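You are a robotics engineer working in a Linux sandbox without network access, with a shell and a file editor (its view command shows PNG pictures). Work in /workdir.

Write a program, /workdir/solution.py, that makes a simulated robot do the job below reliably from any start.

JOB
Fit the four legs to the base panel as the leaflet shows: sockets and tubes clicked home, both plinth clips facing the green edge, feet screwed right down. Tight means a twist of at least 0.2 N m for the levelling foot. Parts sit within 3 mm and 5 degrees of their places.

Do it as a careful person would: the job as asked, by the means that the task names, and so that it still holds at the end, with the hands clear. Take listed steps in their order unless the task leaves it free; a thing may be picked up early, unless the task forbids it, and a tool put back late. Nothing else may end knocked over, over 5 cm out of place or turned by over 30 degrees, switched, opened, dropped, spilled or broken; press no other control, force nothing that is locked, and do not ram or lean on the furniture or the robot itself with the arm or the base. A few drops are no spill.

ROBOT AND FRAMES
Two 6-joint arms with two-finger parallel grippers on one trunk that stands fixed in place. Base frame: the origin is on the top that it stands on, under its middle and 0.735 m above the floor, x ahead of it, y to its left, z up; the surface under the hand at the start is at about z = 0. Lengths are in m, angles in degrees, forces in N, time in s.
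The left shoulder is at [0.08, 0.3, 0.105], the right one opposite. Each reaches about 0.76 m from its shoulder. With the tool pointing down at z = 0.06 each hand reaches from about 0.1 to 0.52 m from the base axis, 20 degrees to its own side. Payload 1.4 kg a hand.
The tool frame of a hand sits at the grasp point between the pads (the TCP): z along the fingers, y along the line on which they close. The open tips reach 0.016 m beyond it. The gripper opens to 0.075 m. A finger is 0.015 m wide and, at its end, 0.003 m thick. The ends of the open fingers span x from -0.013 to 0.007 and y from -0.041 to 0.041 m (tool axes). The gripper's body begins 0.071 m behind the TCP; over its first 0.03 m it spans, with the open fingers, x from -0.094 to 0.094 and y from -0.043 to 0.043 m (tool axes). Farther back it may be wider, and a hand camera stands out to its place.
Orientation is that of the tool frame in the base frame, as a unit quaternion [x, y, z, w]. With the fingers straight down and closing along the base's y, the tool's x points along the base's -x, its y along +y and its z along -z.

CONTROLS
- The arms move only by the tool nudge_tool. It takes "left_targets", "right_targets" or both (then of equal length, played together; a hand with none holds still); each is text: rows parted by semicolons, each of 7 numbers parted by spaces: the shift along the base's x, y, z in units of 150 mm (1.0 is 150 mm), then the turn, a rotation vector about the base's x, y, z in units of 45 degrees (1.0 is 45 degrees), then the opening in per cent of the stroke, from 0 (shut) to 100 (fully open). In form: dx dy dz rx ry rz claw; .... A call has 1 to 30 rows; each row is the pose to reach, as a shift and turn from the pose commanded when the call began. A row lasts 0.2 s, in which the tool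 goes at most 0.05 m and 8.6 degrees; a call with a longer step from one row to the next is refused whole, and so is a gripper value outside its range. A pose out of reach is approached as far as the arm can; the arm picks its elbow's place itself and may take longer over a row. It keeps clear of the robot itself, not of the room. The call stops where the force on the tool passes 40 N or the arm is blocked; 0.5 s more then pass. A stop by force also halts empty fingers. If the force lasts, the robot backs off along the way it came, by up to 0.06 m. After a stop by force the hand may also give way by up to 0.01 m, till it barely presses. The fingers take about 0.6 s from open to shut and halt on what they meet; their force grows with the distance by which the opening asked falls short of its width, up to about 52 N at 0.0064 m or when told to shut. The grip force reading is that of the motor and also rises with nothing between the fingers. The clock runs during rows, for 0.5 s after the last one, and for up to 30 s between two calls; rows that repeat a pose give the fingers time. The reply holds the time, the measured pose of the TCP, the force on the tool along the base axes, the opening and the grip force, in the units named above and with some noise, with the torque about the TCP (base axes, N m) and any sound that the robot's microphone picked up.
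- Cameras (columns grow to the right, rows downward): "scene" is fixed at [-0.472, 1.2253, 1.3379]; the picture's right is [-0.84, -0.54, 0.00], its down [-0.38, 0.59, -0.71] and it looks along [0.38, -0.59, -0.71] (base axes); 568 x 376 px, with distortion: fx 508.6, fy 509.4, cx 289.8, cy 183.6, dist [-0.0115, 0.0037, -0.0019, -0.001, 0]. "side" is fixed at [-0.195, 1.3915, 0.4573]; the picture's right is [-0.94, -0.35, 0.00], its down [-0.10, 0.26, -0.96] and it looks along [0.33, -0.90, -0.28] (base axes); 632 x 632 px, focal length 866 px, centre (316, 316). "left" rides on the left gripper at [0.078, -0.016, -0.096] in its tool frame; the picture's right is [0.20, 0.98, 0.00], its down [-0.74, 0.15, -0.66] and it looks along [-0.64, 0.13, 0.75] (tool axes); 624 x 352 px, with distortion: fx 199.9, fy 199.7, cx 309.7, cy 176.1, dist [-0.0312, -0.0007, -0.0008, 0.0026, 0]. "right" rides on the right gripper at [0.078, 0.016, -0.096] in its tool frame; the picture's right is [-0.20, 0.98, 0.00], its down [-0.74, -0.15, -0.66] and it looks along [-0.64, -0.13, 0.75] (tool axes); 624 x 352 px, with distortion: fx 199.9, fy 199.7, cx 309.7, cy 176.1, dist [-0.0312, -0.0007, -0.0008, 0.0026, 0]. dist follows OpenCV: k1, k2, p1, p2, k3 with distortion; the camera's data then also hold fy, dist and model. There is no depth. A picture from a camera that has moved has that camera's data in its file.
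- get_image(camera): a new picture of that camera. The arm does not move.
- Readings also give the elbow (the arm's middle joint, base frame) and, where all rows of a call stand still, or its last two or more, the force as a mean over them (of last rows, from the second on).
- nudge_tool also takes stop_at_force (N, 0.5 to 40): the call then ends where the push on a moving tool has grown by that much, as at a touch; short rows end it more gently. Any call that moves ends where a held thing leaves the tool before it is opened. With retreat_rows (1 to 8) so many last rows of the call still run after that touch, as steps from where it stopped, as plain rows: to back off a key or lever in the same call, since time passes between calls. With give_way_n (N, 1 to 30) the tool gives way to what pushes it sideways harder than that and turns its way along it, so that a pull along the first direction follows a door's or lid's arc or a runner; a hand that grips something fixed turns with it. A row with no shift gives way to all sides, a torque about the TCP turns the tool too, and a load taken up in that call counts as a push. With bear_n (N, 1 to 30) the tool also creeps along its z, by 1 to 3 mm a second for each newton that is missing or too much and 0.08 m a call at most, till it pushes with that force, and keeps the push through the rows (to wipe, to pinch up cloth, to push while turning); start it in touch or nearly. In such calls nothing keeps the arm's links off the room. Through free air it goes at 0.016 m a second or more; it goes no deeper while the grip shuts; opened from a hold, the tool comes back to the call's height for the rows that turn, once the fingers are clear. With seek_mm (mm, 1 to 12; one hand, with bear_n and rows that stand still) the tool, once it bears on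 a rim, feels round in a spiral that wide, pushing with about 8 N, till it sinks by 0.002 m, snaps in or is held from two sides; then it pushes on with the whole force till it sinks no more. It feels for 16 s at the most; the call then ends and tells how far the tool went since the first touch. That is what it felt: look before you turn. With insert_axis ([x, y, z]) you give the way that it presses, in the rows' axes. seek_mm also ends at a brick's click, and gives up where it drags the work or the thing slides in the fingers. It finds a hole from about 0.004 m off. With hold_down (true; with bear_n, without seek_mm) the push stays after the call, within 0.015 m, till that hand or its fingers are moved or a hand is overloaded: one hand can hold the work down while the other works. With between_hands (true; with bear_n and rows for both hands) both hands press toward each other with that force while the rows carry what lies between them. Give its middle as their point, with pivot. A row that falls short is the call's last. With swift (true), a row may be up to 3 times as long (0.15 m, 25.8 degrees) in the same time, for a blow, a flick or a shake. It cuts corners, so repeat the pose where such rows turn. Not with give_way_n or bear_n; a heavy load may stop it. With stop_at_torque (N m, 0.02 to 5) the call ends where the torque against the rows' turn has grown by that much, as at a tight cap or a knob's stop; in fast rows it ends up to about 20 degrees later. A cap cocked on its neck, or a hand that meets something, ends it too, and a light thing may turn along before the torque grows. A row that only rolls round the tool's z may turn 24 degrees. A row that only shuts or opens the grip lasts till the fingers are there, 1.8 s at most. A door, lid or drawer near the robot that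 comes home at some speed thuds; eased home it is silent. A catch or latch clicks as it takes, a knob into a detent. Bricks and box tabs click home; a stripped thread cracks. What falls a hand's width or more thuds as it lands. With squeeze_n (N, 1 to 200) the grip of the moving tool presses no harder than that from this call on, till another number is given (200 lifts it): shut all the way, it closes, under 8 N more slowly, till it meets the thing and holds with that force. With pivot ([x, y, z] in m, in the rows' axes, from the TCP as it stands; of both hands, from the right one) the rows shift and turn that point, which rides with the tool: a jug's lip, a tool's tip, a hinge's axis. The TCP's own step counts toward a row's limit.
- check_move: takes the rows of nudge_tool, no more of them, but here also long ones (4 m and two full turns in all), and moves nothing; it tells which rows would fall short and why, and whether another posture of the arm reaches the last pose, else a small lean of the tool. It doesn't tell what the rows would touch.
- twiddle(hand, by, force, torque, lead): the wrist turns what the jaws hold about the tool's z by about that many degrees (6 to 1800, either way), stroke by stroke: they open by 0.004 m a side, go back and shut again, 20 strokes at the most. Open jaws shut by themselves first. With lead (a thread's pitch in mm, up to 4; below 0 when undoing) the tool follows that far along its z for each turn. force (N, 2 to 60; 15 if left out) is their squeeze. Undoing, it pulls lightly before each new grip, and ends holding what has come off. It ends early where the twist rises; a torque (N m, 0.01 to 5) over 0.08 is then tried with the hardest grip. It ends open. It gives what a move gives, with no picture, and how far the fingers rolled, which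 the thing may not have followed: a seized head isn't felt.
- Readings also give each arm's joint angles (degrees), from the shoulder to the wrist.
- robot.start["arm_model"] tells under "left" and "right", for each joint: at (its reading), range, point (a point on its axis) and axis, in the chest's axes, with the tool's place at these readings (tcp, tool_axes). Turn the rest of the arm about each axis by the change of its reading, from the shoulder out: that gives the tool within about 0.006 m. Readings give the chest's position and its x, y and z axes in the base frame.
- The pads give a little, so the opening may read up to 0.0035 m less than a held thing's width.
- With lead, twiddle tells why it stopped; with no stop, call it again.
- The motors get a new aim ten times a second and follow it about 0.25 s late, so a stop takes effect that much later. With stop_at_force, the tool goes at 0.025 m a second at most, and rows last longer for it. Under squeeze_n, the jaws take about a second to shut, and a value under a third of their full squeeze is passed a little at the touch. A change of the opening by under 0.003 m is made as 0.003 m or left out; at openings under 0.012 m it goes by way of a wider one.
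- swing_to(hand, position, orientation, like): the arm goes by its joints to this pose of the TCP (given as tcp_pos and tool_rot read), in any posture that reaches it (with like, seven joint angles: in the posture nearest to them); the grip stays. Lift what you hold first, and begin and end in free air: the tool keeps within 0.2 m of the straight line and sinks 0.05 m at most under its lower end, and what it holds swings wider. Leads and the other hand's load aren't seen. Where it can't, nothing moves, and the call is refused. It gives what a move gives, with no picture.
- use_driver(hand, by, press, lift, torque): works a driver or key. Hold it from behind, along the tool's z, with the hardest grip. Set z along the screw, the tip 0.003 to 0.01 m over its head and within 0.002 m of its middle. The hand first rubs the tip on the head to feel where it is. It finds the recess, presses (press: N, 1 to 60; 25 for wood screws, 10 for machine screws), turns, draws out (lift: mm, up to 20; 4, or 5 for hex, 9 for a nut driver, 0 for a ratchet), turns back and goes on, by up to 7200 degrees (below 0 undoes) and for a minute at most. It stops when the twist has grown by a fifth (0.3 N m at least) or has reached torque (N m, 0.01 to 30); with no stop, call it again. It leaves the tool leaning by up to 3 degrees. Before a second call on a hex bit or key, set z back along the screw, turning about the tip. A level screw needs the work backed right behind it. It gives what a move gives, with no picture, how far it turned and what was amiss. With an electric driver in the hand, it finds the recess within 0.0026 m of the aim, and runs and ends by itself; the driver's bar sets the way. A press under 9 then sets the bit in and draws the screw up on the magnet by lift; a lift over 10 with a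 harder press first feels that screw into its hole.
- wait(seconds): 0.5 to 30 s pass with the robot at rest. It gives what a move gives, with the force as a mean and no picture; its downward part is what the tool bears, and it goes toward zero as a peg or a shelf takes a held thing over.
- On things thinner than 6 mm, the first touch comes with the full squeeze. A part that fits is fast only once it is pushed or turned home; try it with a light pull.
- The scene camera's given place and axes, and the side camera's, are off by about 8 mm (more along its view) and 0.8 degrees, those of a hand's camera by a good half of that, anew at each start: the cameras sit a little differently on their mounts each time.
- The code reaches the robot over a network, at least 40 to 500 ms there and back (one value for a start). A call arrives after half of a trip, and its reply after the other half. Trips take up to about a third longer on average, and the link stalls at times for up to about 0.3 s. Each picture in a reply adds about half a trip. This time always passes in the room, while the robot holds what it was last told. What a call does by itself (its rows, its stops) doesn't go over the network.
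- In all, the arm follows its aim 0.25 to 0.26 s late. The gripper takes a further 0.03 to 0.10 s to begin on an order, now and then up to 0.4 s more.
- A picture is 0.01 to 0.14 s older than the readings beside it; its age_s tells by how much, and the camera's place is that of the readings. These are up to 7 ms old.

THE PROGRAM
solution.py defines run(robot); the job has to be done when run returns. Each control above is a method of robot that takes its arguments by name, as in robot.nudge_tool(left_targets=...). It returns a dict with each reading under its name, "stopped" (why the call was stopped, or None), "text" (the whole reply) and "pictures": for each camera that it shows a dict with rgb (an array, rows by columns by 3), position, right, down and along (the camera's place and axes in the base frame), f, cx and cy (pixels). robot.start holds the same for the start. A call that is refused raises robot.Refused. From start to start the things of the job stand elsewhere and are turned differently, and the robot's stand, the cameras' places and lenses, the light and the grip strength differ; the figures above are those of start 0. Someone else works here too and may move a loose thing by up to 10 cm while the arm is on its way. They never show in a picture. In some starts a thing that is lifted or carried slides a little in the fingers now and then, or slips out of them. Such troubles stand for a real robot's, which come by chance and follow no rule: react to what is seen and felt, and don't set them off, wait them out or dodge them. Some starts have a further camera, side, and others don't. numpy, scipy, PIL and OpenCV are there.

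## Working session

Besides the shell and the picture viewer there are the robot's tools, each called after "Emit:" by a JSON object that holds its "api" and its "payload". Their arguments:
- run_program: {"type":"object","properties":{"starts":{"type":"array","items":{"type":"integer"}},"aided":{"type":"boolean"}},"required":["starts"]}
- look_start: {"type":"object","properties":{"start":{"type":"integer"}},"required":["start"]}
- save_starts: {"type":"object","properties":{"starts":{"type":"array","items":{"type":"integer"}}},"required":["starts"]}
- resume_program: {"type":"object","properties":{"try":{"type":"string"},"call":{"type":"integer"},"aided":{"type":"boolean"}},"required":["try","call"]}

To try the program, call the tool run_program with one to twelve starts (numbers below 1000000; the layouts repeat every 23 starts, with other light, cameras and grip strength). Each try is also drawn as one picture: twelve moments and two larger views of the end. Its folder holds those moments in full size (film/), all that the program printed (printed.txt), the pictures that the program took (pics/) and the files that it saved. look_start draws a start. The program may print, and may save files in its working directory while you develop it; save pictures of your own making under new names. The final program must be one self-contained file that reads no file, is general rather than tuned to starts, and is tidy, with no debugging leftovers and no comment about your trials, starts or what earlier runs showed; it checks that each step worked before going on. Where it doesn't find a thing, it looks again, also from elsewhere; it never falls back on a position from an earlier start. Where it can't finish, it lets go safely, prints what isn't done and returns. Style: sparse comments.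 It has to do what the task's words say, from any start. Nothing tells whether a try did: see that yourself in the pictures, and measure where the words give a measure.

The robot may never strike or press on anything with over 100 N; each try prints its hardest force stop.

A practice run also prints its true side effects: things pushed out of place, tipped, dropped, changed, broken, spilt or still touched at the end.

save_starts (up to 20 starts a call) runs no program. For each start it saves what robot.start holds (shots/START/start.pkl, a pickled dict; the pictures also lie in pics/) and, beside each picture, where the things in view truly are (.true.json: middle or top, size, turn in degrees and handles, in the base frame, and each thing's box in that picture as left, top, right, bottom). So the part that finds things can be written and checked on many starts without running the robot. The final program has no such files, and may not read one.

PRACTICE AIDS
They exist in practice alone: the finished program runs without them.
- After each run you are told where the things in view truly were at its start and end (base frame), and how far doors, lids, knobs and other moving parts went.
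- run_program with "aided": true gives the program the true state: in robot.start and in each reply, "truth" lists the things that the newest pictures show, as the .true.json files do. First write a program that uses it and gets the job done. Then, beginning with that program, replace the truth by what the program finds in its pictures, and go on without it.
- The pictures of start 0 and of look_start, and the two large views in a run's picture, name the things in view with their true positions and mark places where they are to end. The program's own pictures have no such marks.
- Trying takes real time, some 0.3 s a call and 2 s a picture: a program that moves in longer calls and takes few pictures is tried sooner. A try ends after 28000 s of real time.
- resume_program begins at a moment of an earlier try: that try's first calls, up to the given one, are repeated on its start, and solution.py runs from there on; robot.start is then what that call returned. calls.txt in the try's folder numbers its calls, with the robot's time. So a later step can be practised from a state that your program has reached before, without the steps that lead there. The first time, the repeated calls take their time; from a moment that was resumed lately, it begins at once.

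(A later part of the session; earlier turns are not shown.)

View /workdir/tmp/m.png

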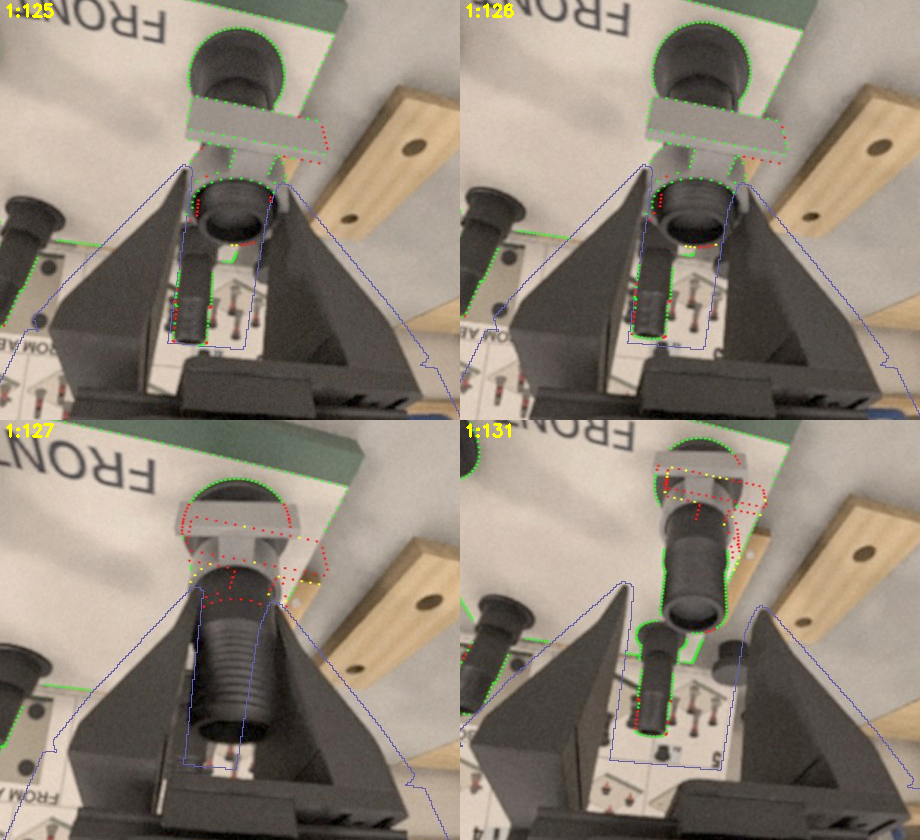

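```bash
cd /workdir/runs; grep -v "align\|fits" 022_start6/notes.txt | awk '$1>395 && $1<470' | cut -c1-250; echo; grep -v "align\|fits" 022_start15/notes.txt | awk '$1>315 && $1<365' | cut -c1-350; echo;  grep -v "align" 022_start15/notes.txt | awk '$1>875 && $1<960' | cut -c1-200
```

```text
400 #238 gripped 0.0331 [0.077 -0.398 0.289 -0.131 0.931 0.373]
404 #242 in hand 0.0331 [0.118 -0.181 -0.532 -0.688 -0.165 -0.664] True
404 #242 deliver 2 4.944
404 #242 travel right [35.5 20.6 104.1 -13.2 -31.7 -9.8] 3
413 #246 in hand 0.0331 [0.061 -0.138 -0.05 -0.119 -0.449 -0.469] True
416 #249 in hand 0.0331 [-0.361 -0.113 0.203 0.163 -0.231 -0.362] True
422 #254 in hand 0.0331 [-0.059 -0.136 0.211 -0.015 -0.338 -0.413] True
422 #254 hover [-0.7 -1.0 34.4 -0.5 0.3]
426 #256 sunk [-0.1 0.0 24.7 -1.3 -0.3] [-0.51 -0.59 0.63]
428 #257 tried [-0.2 0.8 21.9 -0.4 -0.2] [0.52 0.4 0.31]
430 #258 push 3 [-0.1 1.7 1.3 -0.6 -0.5] [0.1 0.5 2.5] 0.0331
434 #259 said ['stopped in row 12 (right hand): the arm was blocked; the commanded pose is now the measured one']
434 #259 TROUBLE the right arm stopped in row 12 (right hand): the arm was blocked; the commanded pose is now the measured one
443 #267 left True [-0.0 0.2 2.4 -0.5 -0.1] -110.4
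443 #267 truth [0.447 0.076 0.078] ([0.455, 0.079, 0.078], -110.0, 0)
443 #267 reach left tube [0.447 0.076 0.078] tilt 30
445 #268 travel right [-95.0 -15.0 100.0 80.0 -0.0 -0.0] 2
455 #271 travel left [-37.3 33.2 50.6 80.6 -28.4 -62.5] 1

316 #214 push 3 [-0.3 0.4 4.4 0.1 0.2] [0.8 -0.4 8.4] 0.0408
318 #215 push 12 [-0.0 0.1 3.3 0.1 0.3] [-0.2 0.0 13.6] 0.0408
319 #216 push 17 [-0.1 0.1 1.1 0.1 0.3] [-0.0 -0.5 17.6] 0.0408
320 #217 said ['heard: snap']
320 #217 push 22 [0.1 0.2 -1.1 -0.1 0.3] [-0.2 0.2 19.7] 0.0408
326 #222 left True [-0.31 0.05 -0.035 0.04 0.309] 159.1
326 #222 truth [0.273 0.253 0.028] ([0.274, 0.25, 0.028], -124.0, 1)
326 #222 checkpoint 
326 #222 choose [[4.4 15.4 7.6 18.7] [3.7 14.5 19.0 17.8] [2.9 14.2 7.4 17.1] [3.3 14.2 18.0 17.5]]
326 #222 reach right tube [0.068 -0.117 0.017] tilt -45
326 #222 travel left [95.0 -15.0 100.0 80.0 0.0 0.0] 1
334 #224 travel right [49.1 -28.7 141.7 63.0 -45.5 -71.9] 2
338 #225 TROUBLE the right arm fell short
341 #228 choose [[4.4 15.4 11.6 18.7] [3.7 14.5 22.0 17.8] [2.9 14.2 11.3 17.1] [3.3 14.2 21.0 17.5]]
341 #228 reach right tube [0.068 -0.117 0.017] tilt -55
341 #228 travel right [65.8 -39.0 142.9 56.3 -29.4 -55.6] 1
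357 #237 gripped 0.033 [-0.7 -1.8 1.3 -0.5 0.2 0.0]
361 #241 in hand 0.033 [0.6 0.0 -1.2 0.4 -0.2 -0.3] False
361 #241 deliver 2 4.967
361 #241 travel right [61.6 54.0 48.0 66.2 54.4 -105.6] 1

877 #591 fits v124 p66/1.00/1.2 c140/0.65/1.5
881 #595 fits v125 p52/1.00/1.1 c135/0.67/1.0
884 #597 gripped 0.055 [0.022 -0.017 0.018 -0.048 -0.254 -0.098]
888 #601 fits v126 p57/1.00/1.5 c103/0.57/2.0!
888 #601 fits v127 c106/0.58/0.8!
888 #601 in hand 0.055 [-0.105 0.0 -0.001 0.022 0.252 0.079] False
888 #601 deliver 1 24.89
888 #601 put down 12.41 [0.25 0.57 0.009] [0.0 0.0 1.0]
888 #601 travel left [54.1 11.2 107.8 51.9 13.3 50.5] 2
892 #602 said ['stopped in row 13 (left hand): the held thing left the tool; the commanded pose is now the measured one']
892 #602 TROUBLE the left arm stopped in row 13 (left hand): the held thing left the tool; the commanded pose is now the measured one
896 #606 travel left [30.6 -13.2 116.4 61.4 -19.8 97.2] 1
902 #610 fits v128
902 #610 travel left [30.9 -8.0 115.4 48.9 -30.8 87.8] 1
906 #614 fits v129 p23/1.00/1.3!
906 #614 travel left [-3.9 -8.1 118.7 76.8 -42.2 103.5] 1
910 #617 fits v130 p54/1.00/0.5
910 #617 found clip 0.79 [0.251 0.552 0.009] [0.0 0.0 1.0]
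910 #617 fits v131 c128/0.75/0.7
910 #617 fits v132 c128/0.73/0.7
910 #617 fits v133 c152/0.76/0.5
910 #617 choose [[0.208]]
910 #617 reach left clip [0.25 0.552 0.009] tilt 15
914 #618 travel left [52.1 5.7 108.7 52.3 -5.5 -28.2] 1
922 #622 fits v134 c144/0.64/1.2
928 #627 fits v135 c136/0.62/2.2
931 #629 gripped 0.0413 [0.1 0.2 1.7 -0.7 0.6 0.3]
934 #632 fits v136 c110/0.66/2.3
934 #632 in hand 0.0413 [-0.7 0.3 -1.0 0.3 -2.0 -0.5] True
934 #632 deliver 1 0.2315
934 #632 travel left [-11.5 -11.8 103.1 76.7 -0.9 -13.7] 2
939 #635 fits v137 p110/1.00/3.0 t15/0.53/1.7! s46/1.00/1.2 t52/0.77/2.9 c57/0.67/2.4 s22/1.00/0.5 t41/0.85/1.0 t40/0.88/0.6 c110/0.79/0.7
939 #635 in hand 0.0413 [-0.9 0.3 -0.8 0.4 -2.1 -0.5] True
941 #638 fits v138 p114/1.00/2.4 s51/1.00/0.8 t53/0.81/1.8 c80/0.70/1.3 s29/1.00/0.5 t46/0.87/0.9 t41/0.88/0.5 c110/0.76/0.3
941 #638 in hand 0.0413 [-0.9 0.3 -0.8 0.4 -2.2 -0.5] True
944 #641 fits v139 p107/1.00/1.7 s52/1.00/0.4 t55/0.80/1.8 c62/0.66/0.8 s23/1.00/0.4 t45/0.87/0.5 t41/0.88/0.2 c110/0.85/0.2
944 #641 in hand 0.0413 [-0.9 0.3 -0.9 0.3 -2.2 -0.5] True
944 #641 hover [0.9 0.2 86.1 1.3 -0.1]
947 #643 sunk [-0.2 0.6 75.9 -1.5 0.5] [-1.0 -0.1 0.0]
949 #644 tried [-0.3 0.2 67.8 -0.7 0.4] [1.7 -0.4 1.0]
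951 #647 fits v140 p127/0.99/0.7 s53/1.00/0.4 t45/0.58/1.4! c80/0.70/0.9 s35/1.00/0.3 t48/0.85/0.6 s12/0.92/0.2! t44/0.84/0.3 c78/0.82/0.6
951 #647 in hand 0.0413 [-0.9 0.3 -0.8 0.4 -2.1 -0.4] True
957 #653 fits v141 p111/1.00/0.4 s55/0.98/0.8 t48/0.73/0.9 c81/0.68/0.8 s35/1.00/0.3 t48/0.85/0.6 t45/0.82/0.6 c80/0.81/0.6
957 #653 in hand 0.0413 [-0.9 0.3 -0.6 0.4 -1.9 -0.4] True
957 #653 hover [-0.1 -0.0 52.1 1.3 -0.2]
```

```bash
cd /workdir/dev; cat kin.py vis.py | head -400
```

```text
import re

import cv2
import numpy as np
from scipy.optimize import linear_sum_assignment
from scipy.spatial.transform import Rotation as Rot

DEG = np.pi / 180
EX, EY, EZ = np.eye(3)


# Geometry

def spin(axis, a):
    R = np.zeros(np.shape(a) + (3, 3))
    i, j = (axis + 1) % 3, (axis + 2) % 3
    R[..., axis, axis] = 1
    R[..., i, i] = R[..., j, j] = np.cos(a)
    R[..., j, i], R[..., i, j] = np.sin(a), -np.sin(a)
    return R


def rx(a):
    return spin(0, a)


def ry(a):
    return spin(1, a)


def rz(a):
    return spin(2, a)


def pose(R, p=(0, 0, 0)):
    T = np.zeros(np.broadcast_shapes(np.shape(R)[:-2], np.shape(p)[:-1]) + (4, 4))
    T[..., :3, :3], T[..., :3, 3], T[..., 3, 3] = R, p, 1
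    return T


def shift(p):
    return pose(np.eye(3), p)


def inv(T):
    return np.linalg.inv(T)


def apply(T, P):
    if T.ndim == 2:
        return P @ T[:3, :3].T + T[:3, 3]
    return P @ np.swapaxes(T[..., :3, :3], -1, -2) + T[..., None, :3, 3]


def unit(v):
    return v / np.maximum(np.linalg.norm(v, axis=-1, keepdims=True), 1e-12)


def nudge(d):
    """The pose for a small shift d[:3] and turn d[3:]."""
    return pose(cv2.Rodrigues(np.array(d[3:], float))[0], d[:3])


def twist(T):
    return np.r_[T[:3, 3], Rot.from_matrix(T[:3, :3]).as_rotvec()]


def adjoint(T):
    x, y, z = T[:3, 3]
    A = np.zeros((6, 6))
    A[:3, :3] = A[3:, 3:] = T[:3, :3]
    A[:3, 3:] = np.array([[0, -z, y], [z, 0, -x], [-y, x, 0]]) @ T[:3, :3]
    return A


def ring(n):
    a = (np.arange(n) + 0.5) * 2 * np.pi / n
    return np.stack([np.cos(a), np.sin(a), np.zeros(n)], 1)


def wrap(a):
    return (a + np.pi) % (2 * np.pi) - np.pi


# Arm kinematics: yaw, shoulder, elbow, wrist pitch, wrist side, roll

UPPER, FORE, FORE_SET, WRIST = 0.264, 0.25224, 13.76 * DEG, 0.074
TCP_IN_WRIST = np.array([0.044, 0.0, 0.1663])
SIGN = {'left': -1.0, 'right': 1.0}
LOW = np.array([-145, -88, 24, -88, -88, -118]) * DEG
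HIGH = np.array([145, 118, 175, 88, 88, 118]) * DEG


def arm_base(hand):
    return np.array([0.06, -0.3 * SIGN[hand], 0.105])


def chain(hand, q):
    """Tool pose, and a point and the axis of each joint."""
    q0, q1, q2, q3, q4, q5 = np.moveaxis(q, -1, 0)
    R1 = rz(q0)
    s = arm_base(hand) + 0.02 * R1[..., 0]
    e = s + UPPER * (R1 @ ry(q1))[..., 2]
    w = e + FORE * (R1 @ ry(q1 + q2 - FORE_SET))[..., 2]
    R4 = R1 @ ry(q1 + q2 + q3)
    c = w + WRIST * R4[..., 2]
    R = R4 @ rx(q4) @ rz(q5)
    y = R1[..., 1]
    return (pose(R, c + R @ TCP_IN_WRIST), np.stack([0 * s + arm_base(hand), s, e, w, c, c], -2),
            np.stack([R1[..., 2], y, y, y, R4[..., 0], R[..., 2]], -2))


def fk(hand, q):
    return chain(hand, q)[0]


def ik(hand, T):
    """Joint angles for tool poses; NaN where out of reach."""
    R = T[..., :3, :3]
    c = T[..., :3, 3] - R @ TCP_IN_WRIST - arm_base(hand)
    q0 = np.arctan2(c[..., 1], c[..., 0])
    M = rz(-q0) @ R
    pitch = np.arctan2(M[..., 0, 2], M[..., 2, 2]) % (2 * np.pi)
    r = np.hypot(c[..., 0], c[..., 1]) - 0.02 - WRIST * np.sin(pitch)
    z = c[..., 2] - WRIST * np.cos(pitch)
    k = (r * r + z * z - UPPER ** 2 - FORE ** 2) / (2 * UPPER * FORE)
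    bend = np.arccos(np.where(np.abs(k) <= 1, k, np.nan))
    q1 = np.arctan2(r, z) - np.arctan2(FORE * np.sin(bend), UPPER + FORE * np.cos(bend))
    q2 = bend + FORE_SET
    return np.stack([q0, q1, q2, pitch - q1 - q2, -np.arcsin(np.clip(M[..., 1, 2], -1, 1)), np.arctan2(M[..., 1, 0], M[..., 1, 1])], -1)


def margin(q):
    return np.nan_to_num(np.minimum(q - LOW, HIGH - q).min(-1), nan=-1.0)


def point_jacobian(hand, q, p):
    """How the point p of the hand shifts, and how the hand turns, with each joint."""
    _, at, axes = chain(hand, q)
    return np.r_[np.cross(axes, p - at).T, axes.T]


def read_joints(hand, a):
    s = SIGN[hand]
    return np.array([s * a[0], a[1], a[3], a[4], s * (a[5] - 90), s * a[6]]) * DEG


def tool_rot(azimuth, tilt):
    """Fingers down, leaning by tilt so that they point toward azimuth; the camera is behind them."""
    return rz(azimuth) @ ry(np.pi - tilt)


def weight_torque(T, at, axes):
    spots = [(1.2, at[..., 1:3, :].mean(-2), 2), (0.9, at[..., 2:4, :].mean(-2), 3), (0.45, at[..., 3:5, :].mean(-2), 4),
             (0.35, at[..., 4, :], 5), (0.6, (T @ [-0.035, 0, -0.11, 1])[..., :3], 6)]
    torque = np.zeros(at.shape[:-1])
    for mass, p, n in spots:
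        arm = p[..., None, :] - at
        torque[..., :n] += 9.81 * mass * (axes[..., 1] * arm[..., 0] - axes[..., 0] * arm[..., 1])[..., :n]
    return torque


def camera_mount(hand):
    s = SIGN[hand]
    along, right = unit(np.array([-0.6423, -0.133 * s, 0.7549])), np.array([-0.2028 * s, 0.9792, 0])
    right = unit(right - along * (along @ right))
    return pose(np.array([right, np.cross(along, right), along]).T, [0.0788, 0.0156 * s, -0.0961])


FINGER = [(0.016, -0.010, 0.005, 0.003), (0.008, -0.016, 0.006, 0.0045), (0.0, -0.023, 0.006, 0.006), (-0.012, -0.032, 0.006, 0.009),
          (-0.024, -0.043, 0.007, 0.015), (-0.036, -0.055, 0.007, 0.02), (-0.046, -0.09, 0.007, 0.024), (-0.06, -0.094, 0.007, 0.028)]


def finger_points(opening, side):
    """Points on one finger; FINGER lists slices as (z, x from, x to, thickness)."""
    return np.array([[x, side * (opening / 2 + y), z] for z, x0, x1, thick in FINGER
                     for x in np.linspace(x0, x1, 2 + int((x1 - x0) / 0.02)) for y in (0, thick)])


def rail_points(opening):
    w = max(0.045, opening / 2 + 0.028)
    return np.array([[x, y, z] for x in (-0.094, -0.06, -0.025, 0.008) for y in np.linspace(-w, w, 5) for z in (-0.056, -0.08)])


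def hand_balls(hand, opening):
    """Balls (x, y, z, radius) in the tool frame that stand for the hand."""
    s = SIGN[hand]
    skin = np.vstack([finger_points(opening, -1), finger_points(opening, 1), rail_points(opening)])
    return np.vstack([np.c_[skin, np.zeros(len(skin))], [[-0.044, 0, z, 0.031] for z in (-0.1, -0.13, -0.16)],
                      [[-0.078, 0, -0.092, 0.024], [0.084, 0.018 * s, -0.107, 0.02], [0.05, 0.012 * s, -0.11, 0.008], [0.02, 0.008 * s, -0.113, 0.008]]])


# Shapes and pictures

class Shape:
    """A union of upright cylinders (r, z0, z1) and boxes (low, high)."""
    bias, contrast, bore, dark = 0.15, 0.15, 0.0, True

    def __init__(self, cylinders=(), boxes=()):
        self.cylinders, self.boxes = cylinders, [np.array(b, float) for b in boxes]

    def depth(self, eye, D, grow=0.0):
        """Where the rays eye + t D enter the shape; inf if they miss it."""
        best = np.full(len(D), np.inf)
        D = np.where(np.abs(D) < 1e-9, 1e-9, D)
        a, b = D[:, 0] ** 2 + D[:, 1] ** 2, D[:, 0] * eye[0] + D[:, 1] * eye[1]
        for r, z0, z1 in self.cylinders:
            disc = b * b - a * (eye[0] ** 2 + eye[1] ** 2 - (r + grow) ** 2)
            root = np.sqrt(np.maximum(disc, 0))
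            ta, tb = (z0 - grow - eye[2]) / D[:, 2], (z1 + grow - eye[2]) / D[:, 2]
            near, far = np.maximum((-b - root) / a, np.minimum(ta, tb)), np.minimum((root - b) / a, np.maximum(ta, tb))
            if self.bore:
                root = np.sqrt(np.maximum(b * b - a * (eye[0] ** 2 + eye[1] ** 2 - (self.bore - grow) ** 2), 0))
                near = np.where(np.abs(a * near + b) < root, (root - b) / a, near)
            best = np.where((disc > 0) & (near < far) & (far > 0), np.minimum(best, near), best)
        for lo, hi in self.boxes:
            ta, tb = (lo - grow - eye) / D, (hi + grow - eye) / D
            near, far = np.minimum(ta, tb).max(1), np.maximum(ta, tb).min(1)
            best = np.where((near < far) & (far > 0), np.minimum(best, near), best)
        return best

    def distance(self, P):
        """Signed distance of points to the shape."""
        r = np.hypot(P[..., 0], P[..., 1])
        sides = [np.stack([r - radius, np.maximum(z0 - P[..., 2], P[..., 2] - z1)], -1) for radius, z0, z1 in self.cylinders]
        sides += [np.maximum(lo - P, P - hi) for lo, hi in self.boxes]
        return np.min([np.linalg.norm(np.maximum(d, 0), axis=-1) + np.minimum(d.max(-1), 0) for d in sides], 0)

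    def edges(self, eye, step):
        """Outline points, their tangents and the direction to the brighter side, which is zero where it may be either."""
        P, T, N = [], [], []
        d = np.hypot(eye[0], eye[1])
        for r, z0, z1 in self.cylinders:
            c = ring(int(np.clip(2 * np.pi * r / step, 10, 90)))
            facing = c @ eye > r
            for z, up in ((z0, -1), (z1, 1)):
                k = c[facing != (up * (eye[2] - z) > 0)]
                P.append(r * k + z * EZ), T.append(np.cross(EZ, k)), N.append(k + up * EZ)
            if d > r:
                n = max(1, int((z1 - z0) / step))
                zs = z0 + (z1 - z0) * (np.arange(n) + 0.5) / n
                for s in (-1, 1):
                    k = rz(np.arctan2(eye[1], eye[0]) + s * np.arccos(r / d))[:, 0]
                    P.append(r * k + zs[:, None] * EZ), T.append(np.tile(EZ, (n, 1))), N.append(np.tile(k, (n, 1)))
        P, T, N = np.vstack(P), np.vstack(T), np.vstack(N)
        side = unit(np.cross(T, P - eye))
        side *= np.sign((side * N).sum(1))[:, None]
        free = np.isinf(self.depth(eye, P + 0.0002 * side - eye)) & np.isinf(self.depth(eye, P + 0.6 * step * side - eye))
        return P[free], T[free], side[free]


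def stroke(a, b, n, bright):
    a, b = np.array(a, float), np.array(b, float)
    s = (np.arange(n)[:, None] + 0.5) / n
    return a + (b - a) * s, np.tile(unit(b - a), (n, 1)), np.tile(bright, (n, 1))


class Shot:
    def __init__(self, pic):
        self.rgb = pic['rgb']
        self.f, self.c = np.array([pic['f'], pic.get('fy', pic['f'])]), np.array([pic['cx'], pic['cy']])
        self.dist = np.array(pic.get('dist', np.zeros(5)), float)
        self.gray = self.rgb.astype(np.float32).mean(2)
        self.gray /= np.percentile(self.gray, 80)
        self.h, self.w = self.gray.shape
        self.hidden = np.zeros((self.h, self.w), np.uint8)
        self.slopes = {}

    def project(self, Q):
        xy = Q[..., :2] / np.maximum(Q[..., 2:], 1e-3)
        x, y = xy[..., 0], xy[..., 1]
        k1, k2, p1, p2, k3 = self.dist
        r2 = np.minimum(x * x + y * y, 5.0)
        k = 1 + r2 * (k1 + r2 * (k2 + r2 * k3))
        return np.stack([x * k + 2 * p1 * x * y + p2 * (r2 + 2 * x * x), y * k + p1 * (r2 + 2 * y * y) + 2 * p2 * x * y], -1) * self.f + self.c

    def rays(self, uv):
        uv = np.asarray(uv, float).reshape(-1, 2)
        Q = np.c_[(uv - self.c) / self.f, np.ones(len(uv))]
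        for _ in range(8):
            Q[:, :2] += (uv - self.project(Q)) / self.f
        return Q

    def sees(self, Q, border=3):
        uv = self.project(Q)
        ok = (Q[:, 2] > 0.02) & (uv >= border).all(1) & (uv[:, 0] < self.w - 1 - border) & (uv[:, 1] < self.h - 1 - border)
        i = np.where(ok[:, None], uv + 0.5, 0).astype(int)
        return ok & (self.hidden[i[:, 1], i[:, 0]] == 0)

    def hide(self, Q, pixels):
        """Mask the convex hull of points in the camera's frame."""
        hull = [cv2.convexHull(self.project(Q[Q[:, 2] > 0.01]).astype(np.int32))]
        cv2.fillPoly(self.hidden, hull, 1)
        cv2.polylines(self.hidden, hull, True, 1, 2 * pixels)

    def slope(self, sigma):
        """Gradient of the root of the brightness, about 1 across an edge of full contrast."""
        if sigma not in self.slopes:
            g = cv2.GaussianBlur(np.sqrt(self.gray), (0, 0), sigma)
            gy, gx = np.gradient(g)
            self.slopes[sigma] = np.dstack([gx, gy]) * np.float32(2.5 * np.hypot(sigma, 0.8)) * (self.hidden == 0)[..., None]
        return self.slopes[sigma]


class Edges:
    """Edge points in the camera's frame, with how a small motion of them in that frame shows in the picture."""

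    def __init__(self, shot, Q, T, N):
        self.shot, self.Q = shot, Q
        self.uv = shot.project(Q)
        A = np.stack([(shot.project(Q + 1e-6 * e) - self.uv) / 1e-6 for e in np.eye(3)], 2)
        t = unit(np.einsum('nij,nj->ni', A, T))
        n = np.stack([-t[:, 1], t[:, 0]], 1)
        self.n, self.either = np.where(np.einsum('ni,nij,nj->n', n, A, N)[:, None] < 0, -n, n), ~N.any(1)
        self.flow = np.concatenate([A, np.cross(Q[:, None, :], A)], 2)
        self.J = np.einsum('ni,nij->nj', self.n, self.flow)

    def group(self, L, most, contrast):
        few = slice(None, None, 1 + len(self.Q) // most)
        return self.shot, self.uv[few], self.n[few] / contrast, self.either[few], self.flow[few] @ L

    def find(self, reach, least=0.02):
        """Offset along the normal to the best rise in brightness, and its height."""
        s = np.arange(-reach - 1.5, reach + 1.6, 0.5)
        t = np.stack([-self.n[:, 1], self.n[:, 0]], 1)
        line = self.uv[:, None, :] + s[None, :, None] * self.n[:, None, :]
        v = sum(cv2.remap(self.shot.gray, (line + k * t[:, None, :]).astype(np.float32), None, cv2.INTER_LINEAR, borderMode=cv2.BORDER_REPLICATE) for k in (-0.8, 0, 0.8)) / 3
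        g = v[:, 4:] + v[:, 3:-1] - v[:, 1:-3] - v[:, :-4]
        s, g = s[2:-2], np.where(self.either[:, None], np.abs(g), g)
        peak = (g[:, 1:-1] >= g[:, 2:]) & (g[:, 1:-1] > g[:, :-2])
        k = (np.sqrt(np.maximum(g[:, 1:-1], 0)) * peak * np.exp(-0.5 * (s[1:-1] / reach) ** 2)).argmax(1) + 1
        i = np.arange(len(k))
        a, b, c = g[i, k - 1], g[i, k], g[i, k + 1]
        off = s[k] + 0.25 * np.clip((a - c) / np.minimum(a - 2 * b + c, -1e-9), -1, 1)
        return off, np.where(peak[i, k - 1] & (b > 2 * least), b / 2, 0)


def outline(shot, shape, X, others=(), pixels=2.5):
    """Edges of the shape at pose X in the camera's frame that the others leave clear."""
    eye = inv(X)[:3, 3]
    P, T, N = shape.edges(eye, pixels * np.linalg.norm(eye) / shot.f[0])
    Q = apply(X, P)
    ok = shot.sees(Q)
    for other, Y in others:
        if ok.any():
            Z = inv(Y)
            depth = other.depth(Z[:3, 3], Q[ok] @ Z[:3, :3].T, 2.0 * np.linalg.norm(Z[:3, 3]) / shot.f[0])
            ok[ok] = np.isinf(depth) if other.dark == shape.dark else depth > 1
    return Edges(shot, Q[ok], T[ok] @ X[:3, :3].T, N[ok] @ X[:3, :3].T)


def search(groups, rng, count=1500):
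    """The standard-normal x for which edges lie best on the pictures'; a group is (shot, uv, normals, either, shift per x)."""
    k = groups[0][-1].shape[2]
    reach = np.mean([np.sqrt((flow ** 2).sum((1, 2)).mean()) for *_, flow in groups])
    total = sum(len(group[1]) for group in groups)
    mean, root = np.zeros(k), np.eye(k)
    for sigma in [s for s in (5, 3.5, 2.5, 1.7, 1.2, 1.2) if s < max(reach / 2, 1.3)]:
        x = (mean + rng.standard_normal((count, k)) @ root.T).astype(np.float32)
        x[0] = mean
        score = -0.002 * (x * x).sum(1)
        for shot, uv, n, either, flow in groups:
            p = uv.astype(np.float32) + (x @ flow.reshape(-1, k).T.astype(np.float32)).reshape(count, -1, 2)
            g = cv2.remap(shot.slope(sigma), p, None, cv2.INTER_LINEAR) * n.astype(np.float32)
            g = np.tanh(g[..., 0] + g[..., 1])
            score += np.where(either, 1.3 * np.abs(g) - 0.3, g).sum(1) / total
        top = x[np.argsort(-score)[:max(8, count // 40)]]
        mean = top[:4].mean(0)
        root = 1.2 * np.linalg.cholesky((top - mean).T @ (top - mean) / len(top) + 1e-4 * np.eye(k))
    return mean, score.max()
```

```bash
cd /workdir/dev; cat off.py t13.py t36.py; ls /workdir/runs/021_start22/*.pkl; grep -v "align\|fits" /workdir/runs/021_start22/notes.txt | grep "found\|choose\|TROUBLE" | head -30 | cut -c1-200
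```

```text
import sys,json,glob,time,pickle
for f in 'kin vis shapes world find arm room cell plan job'.split(): exec(compile(open('/workdir/dev/%s.py'%f).read(),'/workdir/dev/%s.py'%f,'exec'))
np.set_printoptions(linewidth=220,suppress=True,precision=2)
def note(*a): pass
KIND={'leg socket':'socket','leg tube':'tube','levelling foot':'foot','plinth clip':'clip'}
PANEL={**{s:(.365,.065) for s in (3,7,9,13,17,18,22)},14:(.365,-.035),2:(.315,.115)}
def things(s):
    T=[]
    for f in sorted(glob.glob(f'/workdir/shots/{s}/pics/*.true.json')):
        for t in json.load(open(f))['things']:
            if t['name'] in KIND and not any(u['name']==t['name'] and u['centre']==t['centre'] for u in T): T.append(t)
    return T
class R: start=pickle.load(open('/workdir/shots/0/start.pkl','rb'))
def scene(s,seed=0):
    job=Job(R);rng=np.random.default_rng(seed);job.floor=0
    job.panel=Thing('panel',shift([*PANEL.get(s,(.365,.165)),.018]));job.belief.join(job.panel,spread(.001,.001,.1,.1))
    for t in things(s):
        k=KIND[t['name']];c=np.array(t['centre']);yaw=t['yaw']*DEG
        if k=='socket': yaw=rng.uniform(0,6.3) if seed or s not in (0,8,10) else {0:-167,8:160,10:177}[s]*DEG
        Rm=rz(yaw)@ry(t['tilt']*DEG)
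        if k=='clip': Rm=rz(yaw-np.pi/2);c=c-0.007*Rm[:,0]
        job.add(k,pose(Rm,c))
    for a in job.arms: a.q=mirrored(a,PARKED)
    return job
def state(run,n):
    src=open('/workdir/dev/debug.py').read()
    exec(src.split('def note')[0]+'def freeze'+src.split('def freeze')[1].split('class Tap')[0]+'\nJOB=Job\nnp.set_printoptions(precision=3)',globals())
    a,b=run.split('_')
    return thaw(open('/workdir/runs/%03d_start%s/state%04d.pkl'%(int(a),b,n),'rb').read(),R)
from off import *
exec(open('debug.py').read().split('def note')[0]); exec('def freeze'+open('debug.py').read().split('def freeze')[1])
kind=sys.argv[1]
for s in (map(int,sys.argv[3].split(',')) if len(sys.argv)>3 else range(23)):
    job=scene(s,int(sys.argv[2]) if len(sys.argv)>2 else 0);out=''
    job.litter=cv2.distanceTransform((np.abs(job.on_panel(GRID)).max(0)>.155).astype(np.uint8),cv2.DIST_L2,5)*CELL
    order=list(COUNT)
    job.parts=[p for p in job.parts if order.index(p.kind)>=order.index(kind)]
    holes=list(HOLES[kind])
    seats=[Seat(job.panel,kind,h) for h in holes]
    for k in order[:order.index(kind)]:
        for h in ([0,1] if k=='clip' else range(4)):
            p=job.add(k,Seat(job.panel,k,h).pose);p.attach(job.panel)
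            if h in holes: seats[holes.index(h)].below.append(p)
    t0=time.time()
    while seats and any(p.kind==kind and p.parent is None for p in job.parts):
        try: p,a,g=job.choose(seats)
        except Halted as e: out+=' XXXX %s'%[p.T[:2,3] for p in job.parts if p.kind==kind and p.parent is None];break
        c=pick_costs(job,a,p,g).min();d=seat_costs(job,a,p,g,seats[0]).min()
        out+=' | %s%d %.0f+%s'%(a.hand[0],g.tilt,c,'%.0f'%d if job.rests is None or d<job.rests[1].min() else 'R%.0f'%job.rests[1].min())
        p.T=seats.pop(0).T;p.parent=job.panel
    print(s,out,'%.0fs'%(time.time()-t0))

from t30 import *
import glob
n=sorted(glob.glob('/workdir/runs/021_start22/state*.pkl'))[-1][-8:-4]
job=state('21_22',int(n))
for a in job.arms: a.q=mirrored(a,PARKED)
p=[p for p in job.parts if p.kind=='socket' and p.parent is None][0];print(p.T.round(3))
for tilts in (range(-90,91,10),):
  for h in (0.015,0.02):
    O=[o for a in job.arms for t in tilts for o in why(job,a,p,Grasp(0.043,h,t,gape=0.014))]
    O.sort(key=lambda o:-o[0])
    for hand in SIGN:
        for o in [o for o in O if o[5]==hand][:4]: print(h,'%.0f m%.0f c%.0f e%.0f'%o[:4],*o[4:6],o[6].round())
print('wall')
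O=[o for a in job.arms for t in range(-60,61,10) for s in (-1,1) for o in why(job,a,p,Grasp(0.005,0.022,t,aside=s*0.0193,gape=0.017))]
O.sort(key=lambda o:-o[0])
for hand in SIGN:
    for o in [o for o in O if o[5]==hand][:4]: print('%.0f m%.0f c%.0f e%.0f'%o[:4],*o[4:6],o[6].round())
/workdir/runs/021_start22/replies.pkl
/workdir/runs/021_start22/state0061.pkl
/workdir/runs/021_start22/state0102.pkl
/workdir/runs/021_start22/state0145.pkl
/workdir/runs/021_start22/state0180.pkl
97 #61 found socket 0.9609 [0.119 0.013 0.022] [0.0 0.0 1.0]
97 #61 found socket 0.9597 [0.28 0.255 0.028] [0.0 0.0 1.0]
97 #61 found foot 0.9501 [0.412 -0.243 0.021] [0.0 0.0 1.0]
97 #61 found foot 0.9424 [0.475 0.306 0.021] [0.0 0.0 1.0]
97 #61 found tube 0.9372 [0.289 -0.294 0.017] [-0.604 -0.797 0.0]
97 #61 found tube 0.9192 [0.4 0.373 0.017] [-0.988 0.154 0.0]
97 #61 found socket 0.8954 [0.441 -0.137 0.022] [0.459 -0.051 0.887]
97 #61 found foot 0.8903 [0.464 -0.35 0.021] [0.0 0.0 1.0]
97 #61 found foot 0.8839 [0.183 0.457 0.021] [0.0 0.0 1.0]
97 #61 found tube 0.8833 [0.189 -0.243 0.017] [-0.415 -0.91 0.0]
97 #61 found tube 0.8687 [0.27 0.397 0.017] [0.562 -0.827 0.0]
97 #61 found socket 0.7956 [0.149 0.332 0.022] [-0.44 0.14 0.887]
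97 #61 found clip 0.7175 [0.537 0.397 0.009] [0.0 0.0 1.0]
97 #61 found clip 0.7025 [0.562 -0.257 0.009] [0.0 0.0 1.0]
97 #61 choose [[0.7 0.4 1.4 1048.0] [0.1 0.1 4.6 48.0] [0.1 0.0 1.3 48.0] [0.1 0.1 1.5 48.0]]
160 #102 choose [[0.1 0.1 1048.0] [0.1 0.1 48.0] [0.1 0.1 48.0]]
221 #145 choose [[0.0 1048.0] [0.1 48.0]]
263 #180 choose [[1048.0]]
263 #180 TROUBLE no socket can be reached
268 #182 choose [[1048.0]]
268 #182 TROUBLE no socket can be reached
273 #184 choose [[1048.0]]
273 #184 TROUBLE no socket can be reached
278 #186 choose [[1048.0]]
278 #186 TROUBLE no socket can be reached
283 #188 choose [[1048.0]]
283 #188 TROUBLE no socket can be reached
288 #190 choose [[1048.0]]
288 #190 TROUBLE no socket can be reached
292 #192 choose [[1048.0]]
```

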